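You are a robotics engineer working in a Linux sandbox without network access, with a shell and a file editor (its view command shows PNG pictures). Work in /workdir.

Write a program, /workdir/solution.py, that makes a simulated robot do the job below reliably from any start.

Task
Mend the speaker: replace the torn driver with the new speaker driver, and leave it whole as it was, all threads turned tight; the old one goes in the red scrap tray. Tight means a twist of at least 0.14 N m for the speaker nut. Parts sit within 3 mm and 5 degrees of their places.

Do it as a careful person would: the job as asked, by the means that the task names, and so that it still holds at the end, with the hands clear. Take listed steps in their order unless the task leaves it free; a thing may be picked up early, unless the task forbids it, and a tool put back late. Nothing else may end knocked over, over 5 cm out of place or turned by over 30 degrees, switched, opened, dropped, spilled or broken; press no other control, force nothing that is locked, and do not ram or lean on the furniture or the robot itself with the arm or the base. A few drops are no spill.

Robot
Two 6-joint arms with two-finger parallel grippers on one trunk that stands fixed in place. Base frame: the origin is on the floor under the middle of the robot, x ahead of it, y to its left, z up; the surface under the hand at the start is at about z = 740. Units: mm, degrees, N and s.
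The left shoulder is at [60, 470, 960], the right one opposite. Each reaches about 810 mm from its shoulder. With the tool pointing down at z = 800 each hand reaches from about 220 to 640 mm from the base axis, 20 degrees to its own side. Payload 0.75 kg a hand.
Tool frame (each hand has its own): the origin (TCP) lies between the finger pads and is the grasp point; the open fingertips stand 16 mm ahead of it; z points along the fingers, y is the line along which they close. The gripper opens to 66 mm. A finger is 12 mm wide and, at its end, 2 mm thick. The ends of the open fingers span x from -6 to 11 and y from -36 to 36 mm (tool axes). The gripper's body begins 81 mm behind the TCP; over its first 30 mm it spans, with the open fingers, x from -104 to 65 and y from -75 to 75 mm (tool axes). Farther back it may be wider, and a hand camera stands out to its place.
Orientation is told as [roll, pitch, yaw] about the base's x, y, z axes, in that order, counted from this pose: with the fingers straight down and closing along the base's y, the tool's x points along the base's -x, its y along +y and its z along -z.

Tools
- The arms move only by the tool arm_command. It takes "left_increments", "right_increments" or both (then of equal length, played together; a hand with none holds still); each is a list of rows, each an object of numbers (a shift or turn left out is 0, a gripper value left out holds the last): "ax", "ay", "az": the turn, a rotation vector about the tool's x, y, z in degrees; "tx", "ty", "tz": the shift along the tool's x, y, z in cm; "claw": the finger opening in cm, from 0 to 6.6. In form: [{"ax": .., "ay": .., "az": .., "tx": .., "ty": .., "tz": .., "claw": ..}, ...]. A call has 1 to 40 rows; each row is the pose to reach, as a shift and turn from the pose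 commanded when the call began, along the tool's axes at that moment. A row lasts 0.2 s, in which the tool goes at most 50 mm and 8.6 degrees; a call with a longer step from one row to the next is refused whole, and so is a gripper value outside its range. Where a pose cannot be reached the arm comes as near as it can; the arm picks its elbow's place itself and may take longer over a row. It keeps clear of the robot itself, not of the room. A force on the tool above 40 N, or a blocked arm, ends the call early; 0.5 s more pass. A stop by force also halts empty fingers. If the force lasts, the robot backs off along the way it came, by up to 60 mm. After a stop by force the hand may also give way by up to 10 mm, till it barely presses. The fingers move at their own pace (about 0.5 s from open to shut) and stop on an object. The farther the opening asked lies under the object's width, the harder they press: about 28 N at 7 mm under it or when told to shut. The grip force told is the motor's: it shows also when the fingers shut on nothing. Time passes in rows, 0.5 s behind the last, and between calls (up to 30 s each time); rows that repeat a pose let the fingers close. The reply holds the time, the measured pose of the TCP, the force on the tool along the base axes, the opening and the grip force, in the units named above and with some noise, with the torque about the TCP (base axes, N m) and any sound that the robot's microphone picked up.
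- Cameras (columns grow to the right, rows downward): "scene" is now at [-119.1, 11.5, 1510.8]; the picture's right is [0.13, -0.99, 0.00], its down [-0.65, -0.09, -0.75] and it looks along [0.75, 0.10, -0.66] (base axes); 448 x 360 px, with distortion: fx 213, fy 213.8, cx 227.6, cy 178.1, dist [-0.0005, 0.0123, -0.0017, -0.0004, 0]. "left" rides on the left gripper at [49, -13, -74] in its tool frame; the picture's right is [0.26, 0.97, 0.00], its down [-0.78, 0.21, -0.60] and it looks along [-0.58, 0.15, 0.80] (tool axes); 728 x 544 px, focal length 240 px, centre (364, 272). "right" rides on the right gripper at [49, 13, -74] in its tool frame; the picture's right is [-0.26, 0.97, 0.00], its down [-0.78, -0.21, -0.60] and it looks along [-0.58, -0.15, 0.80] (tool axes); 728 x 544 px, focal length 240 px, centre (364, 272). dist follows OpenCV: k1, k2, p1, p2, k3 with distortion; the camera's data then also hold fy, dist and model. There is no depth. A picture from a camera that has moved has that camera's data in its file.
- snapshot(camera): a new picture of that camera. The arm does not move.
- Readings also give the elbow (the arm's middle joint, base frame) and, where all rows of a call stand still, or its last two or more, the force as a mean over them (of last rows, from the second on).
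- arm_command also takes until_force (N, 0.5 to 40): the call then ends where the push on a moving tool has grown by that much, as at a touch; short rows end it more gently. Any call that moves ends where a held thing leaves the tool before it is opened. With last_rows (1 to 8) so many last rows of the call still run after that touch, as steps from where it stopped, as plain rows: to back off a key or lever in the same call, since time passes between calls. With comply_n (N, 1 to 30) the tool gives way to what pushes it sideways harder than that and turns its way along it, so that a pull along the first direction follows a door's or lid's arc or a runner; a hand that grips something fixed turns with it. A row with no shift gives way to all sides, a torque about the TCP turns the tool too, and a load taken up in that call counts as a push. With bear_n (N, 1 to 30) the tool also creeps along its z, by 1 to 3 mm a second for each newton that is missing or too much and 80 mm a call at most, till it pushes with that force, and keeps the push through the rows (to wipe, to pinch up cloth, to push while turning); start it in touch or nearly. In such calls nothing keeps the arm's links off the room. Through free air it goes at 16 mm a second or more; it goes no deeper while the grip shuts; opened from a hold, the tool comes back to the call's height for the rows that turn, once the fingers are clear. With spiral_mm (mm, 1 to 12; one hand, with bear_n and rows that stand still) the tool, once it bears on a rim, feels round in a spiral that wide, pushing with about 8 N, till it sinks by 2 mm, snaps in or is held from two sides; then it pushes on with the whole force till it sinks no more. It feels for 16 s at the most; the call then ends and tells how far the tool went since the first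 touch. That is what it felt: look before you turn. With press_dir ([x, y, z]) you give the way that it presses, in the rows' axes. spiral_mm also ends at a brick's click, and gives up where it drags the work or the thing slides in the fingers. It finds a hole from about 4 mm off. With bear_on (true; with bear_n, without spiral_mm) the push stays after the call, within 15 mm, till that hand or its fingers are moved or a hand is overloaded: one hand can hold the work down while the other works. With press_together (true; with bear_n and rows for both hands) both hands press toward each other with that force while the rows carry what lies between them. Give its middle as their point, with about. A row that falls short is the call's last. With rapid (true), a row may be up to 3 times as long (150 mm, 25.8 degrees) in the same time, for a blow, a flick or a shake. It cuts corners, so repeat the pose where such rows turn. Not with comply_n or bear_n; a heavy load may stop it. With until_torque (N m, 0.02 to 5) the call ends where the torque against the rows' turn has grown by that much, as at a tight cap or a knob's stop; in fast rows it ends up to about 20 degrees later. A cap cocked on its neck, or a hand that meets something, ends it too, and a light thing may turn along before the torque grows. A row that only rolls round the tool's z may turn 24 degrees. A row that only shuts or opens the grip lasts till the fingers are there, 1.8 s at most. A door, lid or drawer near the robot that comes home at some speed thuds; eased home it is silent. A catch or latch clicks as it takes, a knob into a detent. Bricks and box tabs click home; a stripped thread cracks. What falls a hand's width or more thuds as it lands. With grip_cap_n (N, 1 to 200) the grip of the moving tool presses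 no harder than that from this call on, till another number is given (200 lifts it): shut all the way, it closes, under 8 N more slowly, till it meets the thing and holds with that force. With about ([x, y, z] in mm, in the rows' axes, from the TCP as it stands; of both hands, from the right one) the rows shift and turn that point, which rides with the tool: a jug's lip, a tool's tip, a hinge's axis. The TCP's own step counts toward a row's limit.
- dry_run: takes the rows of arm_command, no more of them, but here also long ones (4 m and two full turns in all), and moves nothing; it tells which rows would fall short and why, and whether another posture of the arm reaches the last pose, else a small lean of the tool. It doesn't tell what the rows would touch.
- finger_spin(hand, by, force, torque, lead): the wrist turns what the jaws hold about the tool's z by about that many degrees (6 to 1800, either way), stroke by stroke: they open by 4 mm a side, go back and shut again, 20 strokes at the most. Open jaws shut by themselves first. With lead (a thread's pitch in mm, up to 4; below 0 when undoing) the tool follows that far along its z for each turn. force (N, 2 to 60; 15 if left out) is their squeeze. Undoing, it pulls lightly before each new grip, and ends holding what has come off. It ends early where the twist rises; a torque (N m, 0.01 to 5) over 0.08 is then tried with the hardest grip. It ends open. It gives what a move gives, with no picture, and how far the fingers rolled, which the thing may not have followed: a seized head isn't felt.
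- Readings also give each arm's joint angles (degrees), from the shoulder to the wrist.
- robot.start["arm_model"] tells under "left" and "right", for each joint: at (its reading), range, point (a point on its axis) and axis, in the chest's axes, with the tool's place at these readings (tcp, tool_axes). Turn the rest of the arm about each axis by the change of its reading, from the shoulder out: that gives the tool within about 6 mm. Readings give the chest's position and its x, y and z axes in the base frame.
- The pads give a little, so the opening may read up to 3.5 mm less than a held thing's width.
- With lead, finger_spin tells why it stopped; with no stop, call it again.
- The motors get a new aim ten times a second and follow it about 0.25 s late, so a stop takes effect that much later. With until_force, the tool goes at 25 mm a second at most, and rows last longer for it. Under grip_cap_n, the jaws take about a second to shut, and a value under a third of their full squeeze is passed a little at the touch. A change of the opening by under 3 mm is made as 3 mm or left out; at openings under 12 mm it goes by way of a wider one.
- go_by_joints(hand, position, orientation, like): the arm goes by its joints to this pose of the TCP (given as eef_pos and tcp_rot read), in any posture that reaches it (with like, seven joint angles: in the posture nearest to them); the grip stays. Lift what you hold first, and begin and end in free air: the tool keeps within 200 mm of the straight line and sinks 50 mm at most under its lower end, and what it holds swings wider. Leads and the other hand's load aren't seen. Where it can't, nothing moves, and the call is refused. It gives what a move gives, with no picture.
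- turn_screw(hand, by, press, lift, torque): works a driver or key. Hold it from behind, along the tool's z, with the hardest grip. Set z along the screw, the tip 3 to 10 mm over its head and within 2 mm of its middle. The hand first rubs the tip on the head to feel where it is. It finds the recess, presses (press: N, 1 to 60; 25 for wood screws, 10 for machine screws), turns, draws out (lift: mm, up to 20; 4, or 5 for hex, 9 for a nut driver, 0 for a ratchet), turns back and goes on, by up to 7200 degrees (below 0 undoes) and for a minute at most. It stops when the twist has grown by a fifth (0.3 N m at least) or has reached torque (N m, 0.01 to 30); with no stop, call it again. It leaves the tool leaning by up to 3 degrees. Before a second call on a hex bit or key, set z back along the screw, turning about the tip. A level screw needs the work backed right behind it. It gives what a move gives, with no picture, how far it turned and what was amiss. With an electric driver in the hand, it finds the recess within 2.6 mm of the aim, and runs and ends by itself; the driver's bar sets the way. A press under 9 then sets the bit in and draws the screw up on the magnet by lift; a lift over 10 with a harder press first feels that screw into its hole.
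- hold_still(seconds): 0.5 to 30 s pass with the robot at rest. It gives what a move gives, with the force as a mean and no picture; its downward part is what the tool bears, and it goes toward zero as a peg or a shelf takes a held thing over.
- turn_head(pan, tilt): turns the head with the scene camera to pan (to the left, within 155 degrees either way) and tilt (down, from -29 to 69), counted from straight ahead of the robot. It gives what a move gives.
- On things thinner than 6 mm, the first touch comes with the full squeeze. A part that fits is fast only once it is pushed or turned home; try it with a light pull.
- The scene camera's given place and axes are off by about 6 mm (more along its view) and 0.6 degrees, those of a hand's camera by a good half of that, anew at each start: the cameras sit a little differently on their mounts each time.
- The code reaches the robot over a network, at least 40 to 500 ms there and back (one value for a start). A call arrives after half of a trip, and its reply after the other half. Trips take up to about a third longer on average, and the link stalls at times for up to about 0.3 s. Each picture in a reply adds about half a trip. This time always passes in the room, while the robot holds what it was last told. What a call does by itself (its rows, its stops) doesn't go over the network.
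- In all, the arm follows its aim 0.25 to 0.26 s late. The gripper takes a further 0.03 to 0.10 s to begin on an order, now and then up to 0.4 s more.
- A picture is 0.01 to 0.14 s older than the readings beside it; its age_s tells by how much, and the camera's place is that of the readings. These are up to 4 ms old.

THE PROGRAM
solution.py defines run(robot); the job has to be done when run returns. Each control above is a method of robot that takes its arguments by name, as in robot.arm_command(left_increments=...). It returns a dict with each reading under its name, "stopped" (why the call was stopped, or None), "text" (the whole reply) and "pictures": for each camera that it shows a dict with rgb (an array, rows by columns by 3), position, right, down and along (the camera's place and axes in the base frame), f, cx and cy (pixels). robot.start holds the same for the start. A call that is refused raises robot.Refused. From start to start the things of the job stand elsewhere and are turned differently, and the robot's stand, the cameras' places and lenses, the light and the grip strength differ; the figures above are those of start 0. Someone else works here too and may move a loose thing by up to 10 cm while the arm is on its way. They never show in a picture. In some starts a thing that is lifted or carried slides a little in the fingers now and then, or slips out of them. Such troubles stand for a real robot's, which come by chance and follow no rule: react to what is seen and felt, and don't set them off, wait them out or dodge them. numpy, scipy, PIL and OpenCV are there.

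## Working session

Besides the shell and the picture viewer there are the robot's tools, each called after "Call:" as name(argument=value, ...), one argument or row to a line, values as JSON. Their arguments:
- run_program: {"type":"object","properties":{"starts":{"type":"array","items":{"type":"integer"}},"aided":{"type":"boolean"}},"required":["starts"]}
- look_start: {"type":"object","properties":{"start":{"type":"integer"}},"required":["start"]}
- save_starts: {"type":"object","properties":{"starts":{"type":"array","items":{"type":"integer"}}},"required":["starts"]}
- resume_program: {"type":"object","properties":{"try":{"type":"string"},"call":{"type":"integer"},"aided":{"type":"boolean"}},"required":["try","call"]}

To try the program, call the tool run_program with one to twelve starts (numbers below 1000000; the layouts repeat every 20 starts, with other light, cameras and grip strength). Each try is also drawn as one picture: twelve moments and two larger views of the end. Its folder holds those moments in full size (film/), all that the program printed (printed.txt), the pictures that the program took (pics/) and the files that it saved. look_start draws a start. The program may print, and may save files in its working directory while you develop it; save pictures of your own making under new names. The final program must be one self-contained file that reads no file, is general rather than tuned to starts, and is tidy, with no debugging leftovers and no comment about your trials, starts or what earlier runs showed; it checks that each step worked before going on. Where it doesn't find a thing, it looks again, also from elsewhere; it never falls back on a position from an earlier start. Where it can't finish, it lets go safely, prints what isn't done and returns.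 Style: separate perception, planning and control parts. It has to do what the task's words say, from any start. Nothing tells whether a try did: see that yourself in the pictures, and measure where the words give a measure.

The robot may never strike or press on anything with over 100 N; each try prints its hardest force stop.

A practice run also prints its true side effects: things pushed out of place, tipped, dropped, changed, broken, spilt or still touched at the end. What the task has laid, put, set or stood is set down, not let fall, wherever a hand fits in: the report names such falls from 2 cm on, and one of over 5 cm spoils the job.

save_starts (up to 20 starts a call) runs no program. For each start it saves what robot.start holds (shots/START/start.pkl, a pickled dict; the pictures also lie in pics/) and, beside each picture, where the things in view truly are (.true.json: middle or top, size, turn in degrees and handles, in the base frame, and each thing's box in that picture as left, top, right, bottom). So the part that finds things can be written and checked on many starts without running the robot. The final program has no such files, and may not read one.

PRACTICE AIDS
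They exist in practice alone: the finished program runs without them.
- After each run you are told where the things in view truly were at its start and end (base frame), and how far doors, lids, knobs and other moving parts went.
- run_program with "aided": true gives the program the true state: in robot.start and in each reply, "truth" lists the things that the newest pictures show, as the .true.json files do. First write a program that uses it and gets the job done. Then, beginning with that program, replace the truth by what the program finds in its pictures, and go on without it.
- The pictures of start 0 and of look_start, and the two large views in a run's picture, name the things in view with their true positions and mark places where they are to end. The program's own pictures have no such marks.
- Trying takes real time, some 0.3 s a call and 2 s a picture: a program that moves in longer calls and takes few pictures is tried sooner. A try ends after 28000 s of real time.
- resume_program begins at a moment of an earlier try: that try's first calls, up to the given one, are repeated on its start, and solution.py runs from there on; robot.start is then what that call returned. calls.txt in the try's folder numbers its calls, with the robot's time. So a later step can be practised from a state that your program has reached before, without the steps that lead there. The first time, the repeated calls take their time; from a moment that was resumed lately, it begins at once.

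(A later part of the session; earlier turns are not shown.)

```bash
cd /workdir; grep -h -o "stopped.*" runs/01[2-7]_start12/log.txt | sed 's/[0-9.-]\+/#/g' | sort | uniq -c | sort -rn | cut -c1-420 | head; grep -h -o "heard.*" runs/*/log.txt | cut -c1-80| sort | uniq -c; grep -h "until_torque" runs/01[3-5]_start12/log.txt | cut -c1-260 | tail -12; grep -n "T=" runs/015_start12/log.txt | cut -c1-190 | sed -n 1,60p
```

```text
     25 stopped in row # (left hand): the force on the tool changed by as much as was asked; the commanded pose now lies on the row's line, as far along as the tool got
      6 stopped in row # (left hand): it sank and bears again, or is held from two sides; the commanded pose is now the measured one
      4 stopped in row # (left hand): the force on the tool passed its limit at # N (the readings are from after the stop); the commanded pose is now the measured one
      2 stopped in row # (left hand): the held thing left the tool; the commanded pose is now the measured one
      1 stopped: the grip shut on nothing
      2 heard: pop
1:  l t=112.4 n=2 p=[332.6  37.4 839.2] lag=[ 0.  -0.   0.  -0.1 -0.2 -0.3] F=[-0.6  1.5 -0.3] T=[-0.03 -0.06 -0.1 ] w=34.4 g=0.1 {} 
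2:  l t=113.4 n=2 p=[331.   39.6 873.3] lag=[ 0.  -1.1 -0.6 -0.1  0.1 -0.4] F=[-1.   0.4 -2.5] T=[-0.03 -0.01 -0.09] w=34.4 g=0.1 {} 
3:  l t=116.8 n=14 p=[331.9  37.1 878.2] lag=[-0.  -0.5  0.5 -0.2 -0.3  0.5] F=[ 3.5 -3.4 -0.7] T=[ 0.01  0.01 -0.06] w=34.4 g=0.0 {} 
4:  l t=118.0 n=2 p=[330.9  34.  867.5] lag=[ 0.2  0.8  1.1 -0.2 -0.7  0.2] F=[ 1.1 -0.5  1.5] T=[ 0.06 -0.04 -0.08] w=34.4 g=0.0 {} 
5:  l t=118.8 n=1 p=[330.3  37.1 861.5] lag=[-0.3  0.7 -0.1 -0.1  0.3 -0.1] F=[ 0.2 -0.9  0.8] T=[-0.06 -0.03 -0.1 ] w=34.4 g=0.1 {} 
7:  l t=120.1 n=3 p=[328.6  38.6 837.2] lag=[-0.3  0.8 -0.6 -0.3  0.5 -0.5] F=[ 0.5 -0.6  2.1] T=[0.05 0.   0.05] w=34.4 g=0.1 {} 
8:  l t=121.3 n=2 p=[329.8  38.9 836.9] lag=[-0.2  0.6 -0.2 -0.   0.2 -0.3] F=[ 1.8 -1.2  3.9] T=[ 0.01  0.16 -0.05] w=20.5 g=32.9 {} 
10:  l t=123.0 n=5 p=[327.   44.6 848.2] lag=[ 0.3 -2.  -1.1  0.2 -0.2 -0.3] F=[ 1.3  0.4 -8.6] T=[-0.19 -0.11  0.03] w=20.5 g=32.9 {} 
12:  l t=125.5 n=9 p=[388.5 218.5 869.2] lag=[-0.9  0.8  0.5 -1.8  0.2  0.2] F=[ 4.4 -2.8 -1.1] T=[-0.02  0.09  0.1 ] w=18.6 g=0.0 {} 
14:  l t=126.5 n=5 p=[390.3 221.9 868.7] lag=[ -0.4  11.5   3.4  -1.9 -12.3   0.8] F=[-1.3  1.7 -0.6] T=[-0.06 -0.02 -0.02] w=0.0 g=23.9 {} stopped in row 1 (left hand): the held thing left 
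15:  l t=130.2 n=35 p=[392.2 221.2 836.8] lag=[-0.4 10.1  2.2 -1.8 -9.6  0.8] F=[ 0.8 -1.4  1.2] T=[-0.06 -0.03 -0.03] w=0.0 g=24.3 {'until_force': 4} stopped in row 15 (left hand): the forc
16:  l t=131.3 n=2 p=[391.2 223.3 837.4] lag=[-0.2  0.7  0.2  0.2 -0.7  0.1] F=[0.6 0.2 1.1] T=[-0.03  0.07 -0.09] w=35.9 g=0.0 {} 
18:  l t=132.7 n=2 p=[391.8 222.8 837.2] lag=[-0.7  4.7  1.6 -0.7 -4.   0.3] F=[-2.1  1.5  4.6] T=[ 0.01  0.08 -0.05] w=36.3 g=0.8 {} stops so far: 1, the hardest at 45 N | stopped in row 2 
20:  l t=133.8 n=2 p=[390.2 228.8 879.8] lag=[-0.3 -0.  -0.7 -0.4  0.9  0.3] F=[-0.7 -1.1 -2.6] T=[-0.02 -0.02  0.05] w=35.9 g=0.0 {} stops so far: 1, the hardest at 45 N
22:  l t=135.8 n=5 p=[395.3 330.6 906.1] lag=[-0.6  0.1  0.7 -0.3 -0.4 -0.4] F=[ 3.9 -2.8 -1.3] T=[-0.03  0.    0.09] w=35.9 g=0.1 {} stops so far: 1, the hardest at 45 N
23:  l t=136.7 n=2 p=[396.1 335.2 866.7] lag=[ 0.2  1.3  0.6 -0.4 -0.8  0.5] F=[ 0.1 -0.6  2.3] T=[ 0.03  0.05 -0.01] w=33.1 g=0.1 {} stops so far: 1, the hardest at 45 N
24:  l t=137.5 n=1 p=[395.2 335.8 861.2] lag=[ 0.7  0.8 -0.1 -0.3  0.4  0.9] F=[0.4 0.3 2.2] T=[-0.04  0.05  0.  ] w=33.1 g=0.1 {} stops so far: 1, the hardest at 45 N
25:  l t=138.3 n=1 p=[392.8 335.2 858.1] lag=[ 0.2  0.3 -0.5  0.2  0.2  0.1] F=[-2.2  1.8  1.9] T=[-0.05 -0.03 -0.09] w=33.1 g=0.0 {} stops so far: 1, the hardest at 45 N
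26:  l t=139.1 n=1 p=[391.6 334.7 860.1] lag=[ 0.2 -0.7 -0.4  0.1 -0.4 -0.3] F=[ 1.  -0.1 -2.4] T=[0.01 0.   0.02] w=33.1 g=0.0 {} stops so far: 1, the hardest at 45 N
27:  l t=139.8 n=1 p=[393.9 333.5 861.1] lag=[-0.3 -0.7 -0.1  0.1 -0.3 -0.5] F=[-1.   0.1 -1.8] T=[0.06 0.03 0.05] w=33.1 g=0.1 {} stops so far: 1, the hardest at 45 N
29:  l t=141.1 n=3 p=[396.6 332.9 838.9] lag=[-0.3  0.4  0.6  0.2  0.1 -0.2] F=[ 0.  -1.6  1.8] T=[0.01 0.05 0.03] w=33.1 g=0.0 {} stops so far: 1, the hardest at 45 N
30:  l t=142.3 n=2 p=[395.7 333.  838.4] lag=[-0.3  0.4  0.1  0.1  0.1 -0.2] F=[-0.7 -0.9  4.8] T=[-0.01 -0.02  0.02] w=20.3 g=32.8 {} stops so far: 1, the hardest at 45 N
31:  l t=143.5 n=2 p=[395.6 333.4 837.8] lag=[-0.3  0.3  0.1  0.2  0.1 -0.2] F=[-0.8  0.5  0.5] T=[0.02 0.03 0.01] w=32.3 g=0.1 {} stops so far: 1, the hardest at 45 N
32:  l t=146.3 n=11 p=[391.2 328.  837. ] lag=[-0.9  0.4 -0.3 -0.6  0.1 -1. ] F=[-3.8 -1.9  9. ] T=[0.09 0.12 0.27] w=32.5 g=0.8 {} stops so far: 1, the hardest at 45 N
33:  l t=147.5 n=2 p=[391.3 333.2 837.6] lag=[-0.3  0.5 -0.3 -0.3 -0.4 -0.1] F=[-5.2  0.6 12.9] T=[0.17 0.19 0.09] w=20.3 g=32.4 {} stops so far: 1, the hardest at 45 N
34:  l t=150.7 n=13 p=[394.5 343.6 837.9] lag=[ 1.   0.5 -0.3  0.6 -0.7  0.8] F=[-6.6  6.6 15.1] T=[-0.01  0.36 -0.19] w=20.3 g=33.0 {} stops so far: 1, the hardest at 45 N
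36:  l t=152.7 n=2 p=[396.2 340.1 837. ] lag=[ 0.7  0.4 -0.3  0.3  0.3  0.1] F=[-2.6  3.4  6.6] T=[ 0.02  0.19 -0.04] w=32.3 g=0.1 {} stops so far: 1, the hardest at 45 N
37:  l t=155.9 n=13 p=[394.1 332.2 837.1] lag=[-0.4  0.3 -0.1 -0.   0.2 -0.8] F=[-1.  -0.8  4.1] T=[0.   0.06 0.11] w=32.3 g=0.1 {} stops so far: 1, the hardest at 45 N
38:  l t=157.1 n=2 p=[394.5 336.7 837.4] lag=[ 0.1  0.4 -0.2  0.4 -0.1 -0.4] F=[-3.2  1.1  9.6] T=[0.1  0.08 0.09] w=20.7 g=33.1 {} stops so far: 1, the hardest at 45 N
39:  l t=160.4 n=13 p=[394.6 340.  837.3] lag=[ 0.6  0.4 -0.2  0.4 -0.3  0.4] F=[-5.   4.9 12.7] T=[ 0.    0.13 -0.07] w=20.7 g=33.5 {} stops so far: 1, the hardest at 45 N
41:  l t=162.6 n=2 p=[396.  339.3 837.2] lag=[ 0.5  0.3 -0.2  0.5  0.1  0. ] F=[-3.8  4.6  6.1] T=[-0.04  0.13 -0.03] w=31.7 g=0.1 {} stops so far: 1, the hardest at 45 N
42:  l t=165.8 n=13 p=[390.9 329.7 836.9] lag=[-0.8  0.3 -0.2 -0.3 -0.2 -1.2] F=[-5.9 -0.1  7.3] T=[0.03 0.08 0.28] w=32.1 g=1.7 {} stops so far: 1, the hardest at 45 N
43:  l t=167.0 n=2 p=[391.8 334.3 837.5] lag=[-0.3  0.4 -0.2  0.2 -0.5 -0.6] F=[-6.3  1.9 13. ] T=[0.29 0.26 0.11] w=20.3 g=33.3 {} stops so far: 1, the hardest at 45 N
44:  l t=170.3 n=13 p=[394.5 345.  838.2] lag=[ 1.2  0.5 -0.2  0.6 -1.   0.8] F=[-4.8  7.4 15.8] T=[ 0.06  0.51 -0.22] w=20.3 g=33.6 {} stops so far: 1, the hardest at 45 N
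46:  l t=172.3 n=2 p=[396.1 341.7 836.9] lag=[ 0.9  0.3 -0.2  0.4 -0.1  0.4] F=[-2.5  4.4  5.8] T=[-0.01  0.13 -0.08] w=32.5 g=0.1 {} stops so far: 1, the hardest at 45 N
47:  l t=175.5 n=13 p=[392.2 331.3 836.9] lag=[-0.6  0.3 -0.2 -0.1 -0.1 -1. ] F=[-3.1  0.   5.2] T=[-0.02  0.05  0.14] w=32.7 g=1.0 {} stops so far: 1, the hardest at 45 N
48:  l t=176.7 n=2 p=[392.7 336.2 837.6] lag=[-0.   0.4 -0.2  0.2 -0.5 -0.4] F=[-4.7  1.7 13.5] T=[0.32 0.29 0.13] w=20.5 g=32.9 {} stops so far: 1, the hardest at 45 N
49:  l t=179.9 n=13 p=[395.5 342.9 837.6] lag=[ 1.   0.5 -0.3  0.5 -0.3  1.1] F=[-3.6  5.5 13. ] T=[ 0.06  0.18 -0.19] w=20.5 g=33.1 {} stops so far: 1, the hardest at 45 N
51:  l t=182.0 n=2 p=[396.2 339.6 837.2] lag=[ 0.7  0.4 -0.3  0.3  0.3  0.4] F=[-1.7  3.4  5.9] T=[-0.09  0.08 -0.11] w=32.5 g=0.0 {} stops so far: 1, the hardest at 45 N
52:  l t=185.2 n=13 p=[394.6 333.  837.2] lag=[-0.3  0.4 -0.2 -0.   0.3 -0.8] F=[-0.7 -1.2  2.3] T=[-0.04  0.04  0.12] w=32.5 g=0.0 {} stops so far: 1, the hardest at 45 N
53:  l t=186.4 n=2 p=[394.9 334.7 837.2] lag=[-0.1  0.4 -0.2  0.2  0.2 -0.4] F=[-1.  -0.2  3.5] T=[0.12 0.04 0.01] w=20.7 g=33.4 {} stops so far: 1, the hardest at 45 N
54:  l t=189.9 n=13 p=[396.2 339.4 837.4] lag=[ 0.6  0.3 -0.   0.3 -0.2  0.4] F=[-3.5  3.1  7. ] T=[ 0.13  0.05 -0.07] w=20.7 g=33.0 {} stops so far: 1, the hardest at 45 N
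56:  l t=191.9 n=2 p=[397.5 338.5 837. ] lag=[0.6 0.2 0.  0.2 0.2 0.5] F=[0.6 1.9 5. ] T=[ 0.01  0.12 -0.12] w=31.7 g=0.0 {} stops so far: 1, the hardest at 45 N
57:  l t=195.1 n=13 p=[395.2 332.  837.1] lag=[-0.4  0.2  0.1  0.1  0.2 -1. ] F=[-1.3 -1.6  2.9] T=[-0.01  0.07  0.1 ] w=31.7 g=0.2 {} stops so far: 1, the hardest at 45 N
58:  l t=196.4 n=2 p=[395.  334.2 837.1] lag=[-0.1  0.2  0.   0.2 -0.  -0.4] F=[-1.6  0.1  8.2] T=[0.08 0.1  0.04] w=20.3 g=32.7 {} stops so far: 1, the hardest at 45 N
59:  l t=199.9 n=13 p=[396.5 339.5 837.1] lag=[ 0.6  0.2  0.   0.3 -0.1  0.4] F=[-0.8  2.1  8.9] T=[ 0.13  0.09 -0.1 ] w=20.3 g=33.3 {} stops so far: 1, the hardest at 45 N
61:  l t=201.9 n=2 p=[397.6 338.3 837. ] lag=[ 0.6  0.3 -0.   0.2  0.4  0.4] F=[0.8 1.1 4.1] T=[ 0.04  0.11 -0.11] w=32.3 g=0.1 {} stops so far: 1, the hardest at 45 N
62:  l t=205.1 n=13 p=[394.9 332.4 836.9] lag=[-0.2  0.3 -0.1 -0.3  0.5 -0.6] F=[-0.5 -1.9  4.6] T=[0.04 0.15 0.15] w=32.3 g=0.1 {} stops so far: 1, the hardest at 45 N
63:  l t=206.3 n=2 p=[394.8 334.3 837.1] lag=[-0.   0.3 -0.1 -0.1  0.2  0.1] F=[-3.1  0.3  6.9] T=[ 0.02 -0.05  0.01] w=20.3 g=33.1 {} stops so far: 1, the hardest at 45 N
64:  l t=209.5 n=13 p=[396.3 339.9 837.4] lag=[ 0.7  0.4 -0.1  0.3  0.   1. ] F=[-2.   1.9  7.7] T=[ 0.12 -0.1  -0.09] w=20.3 g=32.6 {} stops so far: 1, the hardest at 45 N
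66:  l t=211.6 n=2 p=[396.9 336.4 837.3] lag=[ 0.3  0.3 -0.1  0.   0.5  0.7] F=[2.4 0.7 2.6] T=[ 0.04  0.03 -0.09] w=32.5 g=0.0 {} stops so far: 1, the hardest at 45 N
67:  l t=214.8 n=13 p=[393.1 329.1 836.9] lag=[-0.8  0.3 -0.2 -0.4  0.4 -0.9] F=[-0.2 -2.2  5.2] T=[0.01 0.13 0.13] w=32.1 g=0.0 {} stops so far: 1, the hardest at 45 N
68:  l t=216.0 n=2 p=[393.2 333.8 837.3] lag=[-0.3  0.4 -0.2  0.1 -0.  -0.4] F=[-3.4  0.2  5.7] T=[ 0.03 -0.09  0.05] w=20.3 g=33.7 {} stops so far: 1, the hardest at 45 N
69:  l t=219.2 n=13 p=[395.1 343.9 837.8] lag=[ 1.1  0.5 -0.3  0.5 -0.6  1. ] F=[-5.7  6.7 13.8] T=[ 0.02  0.07 -0.12] w=20.3 g=33.4 {} stops so far: 1, the hardest at 45 N
71:  l t=221.4 n=2 p=[397.3 340.3 837.1] lag=[ 0.9  0.4 -0.3  0.2  0.5  0.6] F=[-0.5  3.8  8. ] T=[ 0.02  0.21 -0.17] w=32.3 g=0.1 {} stops so far: 1, the hardest at 45 N
72:  l t=222.6 n=2 p=[395.9 338.6 837.4] lag=[ 0.6  0.5 -0.3  0.   0.3  0.5] F=[-2.5  2.3  8.7] T=[ 0.01 -0.06  0.01] w=20.3 g=32.7 {} stops so far: 1, the hardest at 45 N
73:  l t=224.2 n=5 p=[389.6 336.1 854. ] lag=[-0.1 -1.5 -0.9  0.1  0.5  0. ] F=[-0.5 -0.9 -9.3] T=[ 0.08 -0.15 -0.01] w=20.3 g=32.7 {} stops so far: 1, the hardest at 45 N
76:  l t=226.9 n=5 p=[393.8 288.8 860.3] lag=[ 1.3  1.2 -0.5  0.8 -0.  -0.6] F=[-2.3  5.2 -2.1] T=[ 0.12 -0.06  0.15] w=20.3 g=32.6 {} stops so far: 1, the hardest at 45 N
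78:  l t=228.3 n=4 p=[399.7 286.8 837.2] lag=[ 1.3  8.4  2.2  1.6 -8.7 -0.4] F=[0.  0.1 4.3] T=[ 0.05  0.13 -0.07] w=20.5 g=32.7 {} stops so far: 2, the hardest at 49 N | stopped in row 4 (l
79:  l t=229.7 n=25 p=[399.6 286.8 837.3] lag=[  1.3  10.8   2.3   1.5 -11.2  -0.2] F=[-0.5 -0.3  2.8] T=[ 0.01  0.07 -0.03] w=20.5 g=33.4 {'until_force': 4} stops so far: 2, the hardest at 
```

```bash
cd /workdir; grep -v "^SNAP" runs/016_start12/log.txt | sed 's/stops so far.*//; s/{}//' | cut -c5-150 | sed -n 19,44p; echo; grep -l "" runs/013_start12/log.txt; grep -v "^SNAP" runs/013_start12/log.txt | sed 's/stops so far.*//; s/{}//' | cut -c1-170 | head -50
```

```text
t=234.4 n=1 p=[279.4 162.4 860.5] lag=[-0.4  0.6  0.2  0.2  0.2 -0.4] F=[ 0.6 -1.5  1.8] T=[-0.03 -0.01  0.06] w=35.7 g=0.1  
t=235.2 n=1 p=[278.9 163.2 861.2] lag=[-0.4 -0.6 -0.2  0.2 -0.3 -0.2] F=[ 1.2 -3.  -2.8] T=[ 0.01 -0.06  0.04] w=35.7 g=0.0  
t=236.1 n=1 p=[280.5 164.3 862.8] lag=[-0.  -0.3  0.1  0.1 -0.4  0.3] F=[ 2.4 -4.1 -0.5] T=[0.05 0.03 0.02] w=35.7 g=0.0  
t=236.9 n=1 p=[280.2 164.7 861.7] lag=[ 0.5  1.  -0.6 -0.2 -0.   0.3] F=[-1.6  3.   1.4] T=[-0.05 -0.02 -0.03] w=35.7 g=0.1  
t=237.7 n=1 p=[279.9 164.5 859.7] lag=[ 0.3  0.5 -0.4  0.   0.1  0.1] F=[-1.9  3.8 -0.1] T=[-0.09 -0.02 -0.03] w=35.7 g=0.0  
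t=239.0 n=3 p=[281.9 159.1 840.4] lag=[ 0.1  0.4  0.9  0.3 -0.2 -0.5] F=[ 0.3 -1.3  1.9] T=[0.06 0.02 0.01] w=35.7 g=0.0  
t=240.2 n=2 p=[281.8 158.7 839.5] lag=[ 0.   0.2  0.2  0.1  0.  -0.2] F=[ 0.3 -0.4  7.3] T=[0.09 0.1  0.11] w=19.8 g=33.2  
t=241.4 n=2 p=[281.1 159.8 838.4] lag=[ 0.   0.3 -0.1  0.1  0.3 -0.1] F=[ 0.9 -0.9  0.4] T=[0.03 0.06 0.07] w=31.7 g=0.1  
t=244.8 n=14 p=[280.3 161.  837.7] lag=[ 0.1  0.2 -0.2  0.1  0.1 -0.7] F=[0.4 0.1 0.9] T=[0.02 0.08 0.07] w=31.7 g=0.1  
t=246.0 n=2 p=[280.5 161.6 837.5] lag=[ 0.1  0.3 -0.3  0.3  0.1 -0.2] F=[0.1 1.1 3.5] T=[ 0.28 -0.05  0.11] w=20.7 g=32.5  
t=249.2 n=13 p=[279.5 161.2 838.1] lag=[-0.1  0.3 -0.2  0.2 -0.   0.9] F=[1.3 1.2 4.3] T=[ 0.2   0.1  -0.05] w=20.7 g=33.1  
KE 0 [279.54 161.19 838.13] 20.7 [('body', [304.0, 96.0, 789.0], -69.0, 0), ('nut', [280.0, 161.0, 827.0], -162.0, 0), ('nut', [388.0, 236.0, 756.
t=251.4 n=2 p=[279.8 160.3 838.2] lag=[-0.   0.4 -0.3 -0.   0.3  0.6] F=[0.  0.  0.3] T=[ 0.02 -0.03 -0.13] w=31.7 g=0.1  
t=254.8 n=13 p=[279.  160.1 837.7] lag=[-0.1  0.3 -0.3 -0.1  0.2 -0.4] F=[-0.5  1.1  1.1] T=[-0.04  0.04  0.09] w=31.7 g=0.0  
t=256.0 n=2 p=[278.8 161.2 837.7] lag=[-0.   0.3 -0.3 -0.   0.  -0.3] F=[-2.4  3.1  0.1] T=[-0.13 -0.02  0.11] w=20.5 g=33.8  
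t=259.1 n=13 p=[279.7 161.4 838.2] lag=[-0.   0.3 -0.2  0.2 -0.2  1. ] F=[0.8 0.9 5.9] T=[ 0.2  -0.04 -0.12] w=20.5 g=32.9  
KE 1 [279.66 161.4  838.25] 20.5 [('body', [304.0, 95.0, 789.0], -69.0, 0), ('nut', [279.0, 161.0, 827.0], 103.0, 0), ('nut', [388.0, 236.0, 756.0
t=261.4 n=2 p=[279.4 160.9 838.3] lag=[-0.   0.4 -0.3  0.   0.2  0.5] F=[ 0.6 -0.3  0.4] T=[ 0.05  0.03 -0.15] w=31.5 g=0.1  
t=264.6 n=13 p=[279.  160.6 837.8] lag=[-0.   0.4 -0.4 -0.1  0.2 -0.1] F=[-0.4  0.2  1.3] T=[-0.03 -0.03  0.06] w=31.5 g=0.0  
t=265.8 n=2 p=[279.  161.  837.8] lag=[ 0.   0.3 -0.3 -0.2  0.   0.2] F=[-0.3  1.8  0.5] T=[-0.12  0.04  0.05] w=20.5 g=33.2  
t=268.9 n=13 p=[279.1 161.  838.1] lag=[-0.1  0.4 -0.3  0.1  0.1  1.1] F=[-0.9 -0.6  1.7] T=[-0.04 -0.15 -0.11] w=20.3 g=32.7  
KE 2 [279.12 160.98 838.12] 20.3 [('body', [304.0, 95.0, 789.0], -69.0, 0), ('nut', [279.0, 160.0, 828.0], 8.0, 0), ('nut', [388.0, 236.0, 756.0],
t=271.0 n=2 p=[279.4 159.8 837.8] lag=[-0.1  0.3 -0.2 -0.1  0.3  0.6] F=[ 2.  -1.9  0.2] T=[ 0.08  0.02 -0.02] w=32.3 g=0.0  
t=274.3 n=13 p=[279.4 159.8 837.6] lag=[-0.1  0.2 -0.2 -0.   0.3 -0.6] F=[ 2.1 -0.9  0.1] T=[-0.03  0.03  0.07] w=32.3 g=0.1  
t=275.5 n=2 p=[278.7 160.7 837.7] lag=[-0.1  0.3 -0.3 -0.1 -0.  -0.2] F=[0.4 0.3 1.3] T=[-0.09  0.05  0.06] w=20.3 g=32.9  
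t=278.6 n=13 p=[279.5 161.2 837.8] lag=[-0.1  0.2 -0.2  0.2 -0.1  1. ] F=[0.5 1.5 5.9] T=[ 0.16 -0.08 -0.12] w=20.3 g=32.9  

runs/013_start12/log.txt
  l t=77.8 n=1 p=[332.7  36.5 861. ] lag=[ 0.2 -0.7  0.2  0.1  0.3  0.6] F=[ 4.  -5.1 -0.8] T=[ 0.03 -0.01 -0.06] w=34.0 g=0.0  
  l t=79.0 n=3 p=[333.7  35.5 841.2] lag=[ 0.3  0.6  0.7 -0.3 -0.2  0.6] F=[ 0.1 -0.6  1.6] T=[ 0.03  0.04 -0.01] w=34.0 g=0.0  
axis -0.9999996708875915 [ 56.93  38.16  74.94   3.28  65.03 147.98]
  l t=80.3 n=2 p=[332.6  35.7 840. ] lag=[ 0.2  0.5  0.1 -0.2 -0.   0.2] F=[-1.5  0.4  2.6] T=[-0.02 -0.09 -0.06] w=20.1 g=33.0  
[('body', [329.0, 107.0, 790.0], -87.0, 0), ('nut', [326.0, 177.0, 826.0], -87.0, 0), ('nut', [333.0, 37.0, 826.0], -87.0, 0)]
  l t=82.6 n=2 p=[332.3  36.7 839.9] lag=[ 0.2  0.5  0.1 -0.1 -0.3  0.1] F=[-1.6  1.1  0.9] T=[-0.04 -0.03 -0.06] w=32.1 g=0.0  
  l t=84.0 n=4 p=[331.8  37.6 837.2] lag=[ 0.2  0.4 -0.4 -0.2  0.1 -1.1] F=[-2.4  1.8  0.7] T=[-0.02 -0.01  0.03] w=32.1 g=0.0  
  l t=85.2 n=2 p=[331.3  38.9 837.4] lag=[ 0.2  0.5 -0.4 -0.2 -0.2 -0.6] F=[-3.1  4.7  0.4] T=[ 0.12 -0.12  0.14] w=20.3 g=32.8  
[('body', [328.0, 107.0, 789.0], -87.0, 0), ('nut', [324.0, 177.0, 826.0], -87.0, 0), ('nut', [332.0, 37.0, 826.0], -87.0, 0)]
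  l t=87.5 n=2 p=[331.8  39.1 837.3] lag=[ 0.2  0.4 -0.3 -0.  -0.3 -0.6] F=[-1.5  3.   0.7] T=[ 0.01  0.06 -0.01] w=32.3 g=0.0  
  l t=89.1 n=5 p=[331.8  38.5 837.3] lag=[ 0.2  0.4 -0.3 -0.1 -0.2  0.2] F=[-0.7  2.5  0.2] T=[-0.07  0.01 -0.04] w=32.3 g=0.0  
  l t=90.3 n=2 p=[331.8  38.7 836.9] lag=[ 0.3  0.4 -0.4 -0.1 -0.  -0.4] F=[ 0.6 -0.5  1.9] T=[ 0.04 -0.03  0.04] w=20.3 g=32.8  
[('body', [328.0, 107.0, 789.0], -87.0, 0), ('nut', [324.0, 177.0, 826.0], -87.0, 0), ('nut', [332.0, 37.0, 826.0], -87.0, 0)]
  l t=92.1 n=1 p=[331.9  38.6 836.9] lag=[ 0.2  0.4 -0.4  0.  -0.  -1.4] F=[-2.2  0.4  0.9] T=[-0.03 -0.06  0.26] w=20.3 g=33.3  
T 159.3 -1.42 0.26 [('body', [328.0, 107.0, 789.0], -87.0, 0), ('nut', [324.0, 177.0, 826.0], -87.0, 0), ('nut', [332.0, 37.0, 826.0], -87.0, 0)]
  l t=94.0 n=1 p=[331.9  38.5 836.8] lag=[ 0.2  0.4 -0.4  0.   0.  -1.1] F=[ 1.1 -1.5  5.9] T=[0.2  0.   0.18] w=20.3 g=33.1  
T 157.6 -1.14 0.18 [('body', [328.0, 106.0, 789.0], -86.0, 0), ('nut', [323.0, 176.0, 826.0], -91.0, 0), ('nut', [333.0, 36.0, 826.0], -175.0, 0)]
  l t=95.9 n=1 p=[332.6  37.8 836.6] lag=[ 0.3  0.4 -0.5 -0.3  0.3 -1.3] F=[ 0.3 -0.4  1. ] T=[-0.01 -0.07  0.34] w=20.7 g=32.9  
T 156.2 -1.27 0.34 [('body', [328.0, 106.0, 789.0], -86.0, 0), ('nut', [323.0, 176.0, 826.0], -91.0, 0), ('nut', [333.0, 36.0, 826.0], -176.0, 0)]
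  l t=97.7 n=1 p=[332.6  37.8 836.6] lag=[ 0.3  0.5 -0.5 -0.3  0.4 -1.3] F=[-0.8 -0.9  0.9] T=[0.05 0.01 0.32] w=20.7 g=32.8  
T 154.7 -1.28 0.32 [('body', [328.0, 106.0, 789.0], -86.0, 0), ('nut', [323.0, 176.0, 826.0], -91.0, 0), ('nut', [333.0, 36.0, 826.0], -176.0, 0)]
  l t=99.6 n=1 p=[332.5  37.8 836.6] lag=[ 0.3  0.4 -0.5 -0.2  0.4 -1.5] F=[-0.3 -0.7  1.6] T=[0.02 0.04 0.32] w=20.7 g=32.9  
T 153.5 -1.54 0.32 [('body', [328.0, 106.0, 789.0], -86.0, 0), ('nut', [323.0, 176.0, 826.0], -91.0, 0), ('nut', [333.0, 36.0, 826.0], -176.0, 0)]
  l t=101.5 n=1 p=[332.5  37.8 836.6] lag=[ 0.3  0.4 -0.5 -0.3  0.4 -1.3] F=[-1.9  1.6  1.1] T=[-0.04  0.01  0.32] w=20.7 g=33.1  
T 151.7 -1.26 0.32 [('body', [328.0, 106.0, 789.0], -86.0, 0), ('nut', [323.0, 176.0, 826.0], -91.0, 0), ('nut', [333.0, 36.0, 826.0], -176.0, 0)]
  l t=103.3 n=1 p=[332.5  37.7 836.6] lag=[ 0.3  0.4 -0.4 -0.2  0.3 -1.3] F=[-2.1  0.3  1.5] T=[ 0.02 -0.03  0.3 ] w=20.7 g=32.9  
T 150.2 -1.32 0.3 [('body', [328.0, 106.0, 789.0], -86.0, 0), ('nut', [323.0, 176.0, 826.0], -91.0, 0), ('nut', [333.0, 36.0, 826.0], -176.0, 0)]
  l t=105.1 n=1 p=[332.5  37.7 836.6] lag=[ 0.3  0.4 -0.5 -0.2  0.4 -1.2] F=[-0.2 -2.6  3.9] T=[0.08 0.   0.22] w=20.7 g=33.0  
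T 148.6 -1.21 0.22 [('body', [328.0, 106.0, 789.0], -86.0, 0), ('nut', [323.0, 176.0, 826.0], -91.0, 0), ('nut', [333.0, 36.0, 826.0], -176.0, 0)]
  l t=107.0 n=1 p=[332.5  37.7 836.6] lag=[ 0.3  0.4 -0.4 -0.4  0.3 -0.7] F=[-0.2  0.5  1.4] T=[ 0.02 -0.1   0.24] w=20.7 g=32.9  
T 146.7 -0.73 0.24 [('body', [328.0, 106.0, 789.0], -86.0, 0), ('nut', [323.0, 176.0, 826.0], -91.0, 0), ('nut', [333.0, 36.0, 826.0], -176.0, 0)]
  l t=108.8 n=1 p=[332.4  37.8 836.5] lag=[ 0.3  0.4 -0.5 -0.3  0.3 -1. ] F=[-1.1  0.7  0.2] T=[-0.09  0.01  0.22] w=20.7 g=32.8  
T 145.4 -0.97 0.22 [('body', [328.0, 106.0, 789.0], -86.0, 0), ('nut', [323.0, 176.0, 826.0], -91.0, 0), ('nut', [333.0, 36.0, 826.0], -176.0, 0)]
  l t=110.7 n=1 p=[332.5  37.6 836.5] lag=[ 0.3  0.4 -0.5 -0.2  0.4 -1. ] F=[ 1.6 -3.9  3.1] T=[0.08 0.06 0.19] w=20.7 g=32.8  
T 143.9 -0.99 0.19 [('body', [328.0, 106.0, 789.0], -86.0, 0), ('nut', [323.0, 176.0, 826.0], -91.0, 0), ('nut', [333.0, 36.0, 826.0], -176.0, 0)]
  l t=112.5 n=1 p=[332.5  38.1 836.6] lag=[ 0.4  0.4 -0.5 -0.4  0.2 -0.2] F=[-1.7  1.1 -0.1] T=[-0.04 -0.11  0.12] w=20.5 g=32.9  
T 141.6 -0.2 0.12 [('body', [328.0, 106.0, 789.0], -86.0, 0), ('nut', [323.0, 176.0, 826.0], -91.0, 0), ('nut', [333.0, 36.0, 826.0], -176.0, 0)]
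  l t=115.8 n=14 p=[322.6  33.9 839.6] lag=[  -0.6    0.7   -0.3   -0.9   -0.7 -179. ] F=[ 1.7 -3.6 -0.6] T=[ 0.11  0.   -0.07] w=0.0 g=23.7  stopped in row 6 (left hand)
STROKE 0 [322.62  33.93 839.57] 0.0 [('body', [314.0, 97.0, 790.0], -71.0, 2), ('nut', [293.0, 164.0, 827.0], -76.0, 2), ('nut', [338.0, 31.0, 827.0], -161.0, 2)]
  l t=118.4 n=2 p=[318.8  31.4 840.2] lag=[-0.6  0.7 -0.3 -0.5  0.  -0.4] F=[-0.1 -2.   0.8] T=[-0.05  0.02 -0.02] w=31.9 g=0.1  
  l t=120.3 n=7 p=[321.6  29.9 842.1] lag=[-0.6  0.7  0.1 -0.2  0.2  0.3] F=[-0.2 -1.  -0.2] T=[-0.15 -0.08 -0.19] w=32.1 g=0.5  
[('body', [312.0, 111.0, 789.0], -68.0, 0)]
  l t=122.6 n=2 p=[321.5  32.2 842.2] lag=[-0.4  0.7  0.1 -0.1 -0.4 -0.4] F=[-2.   1.8  0.4] T=[-0.06  0.01 -0.05] w=0.0 g=26.0  
```

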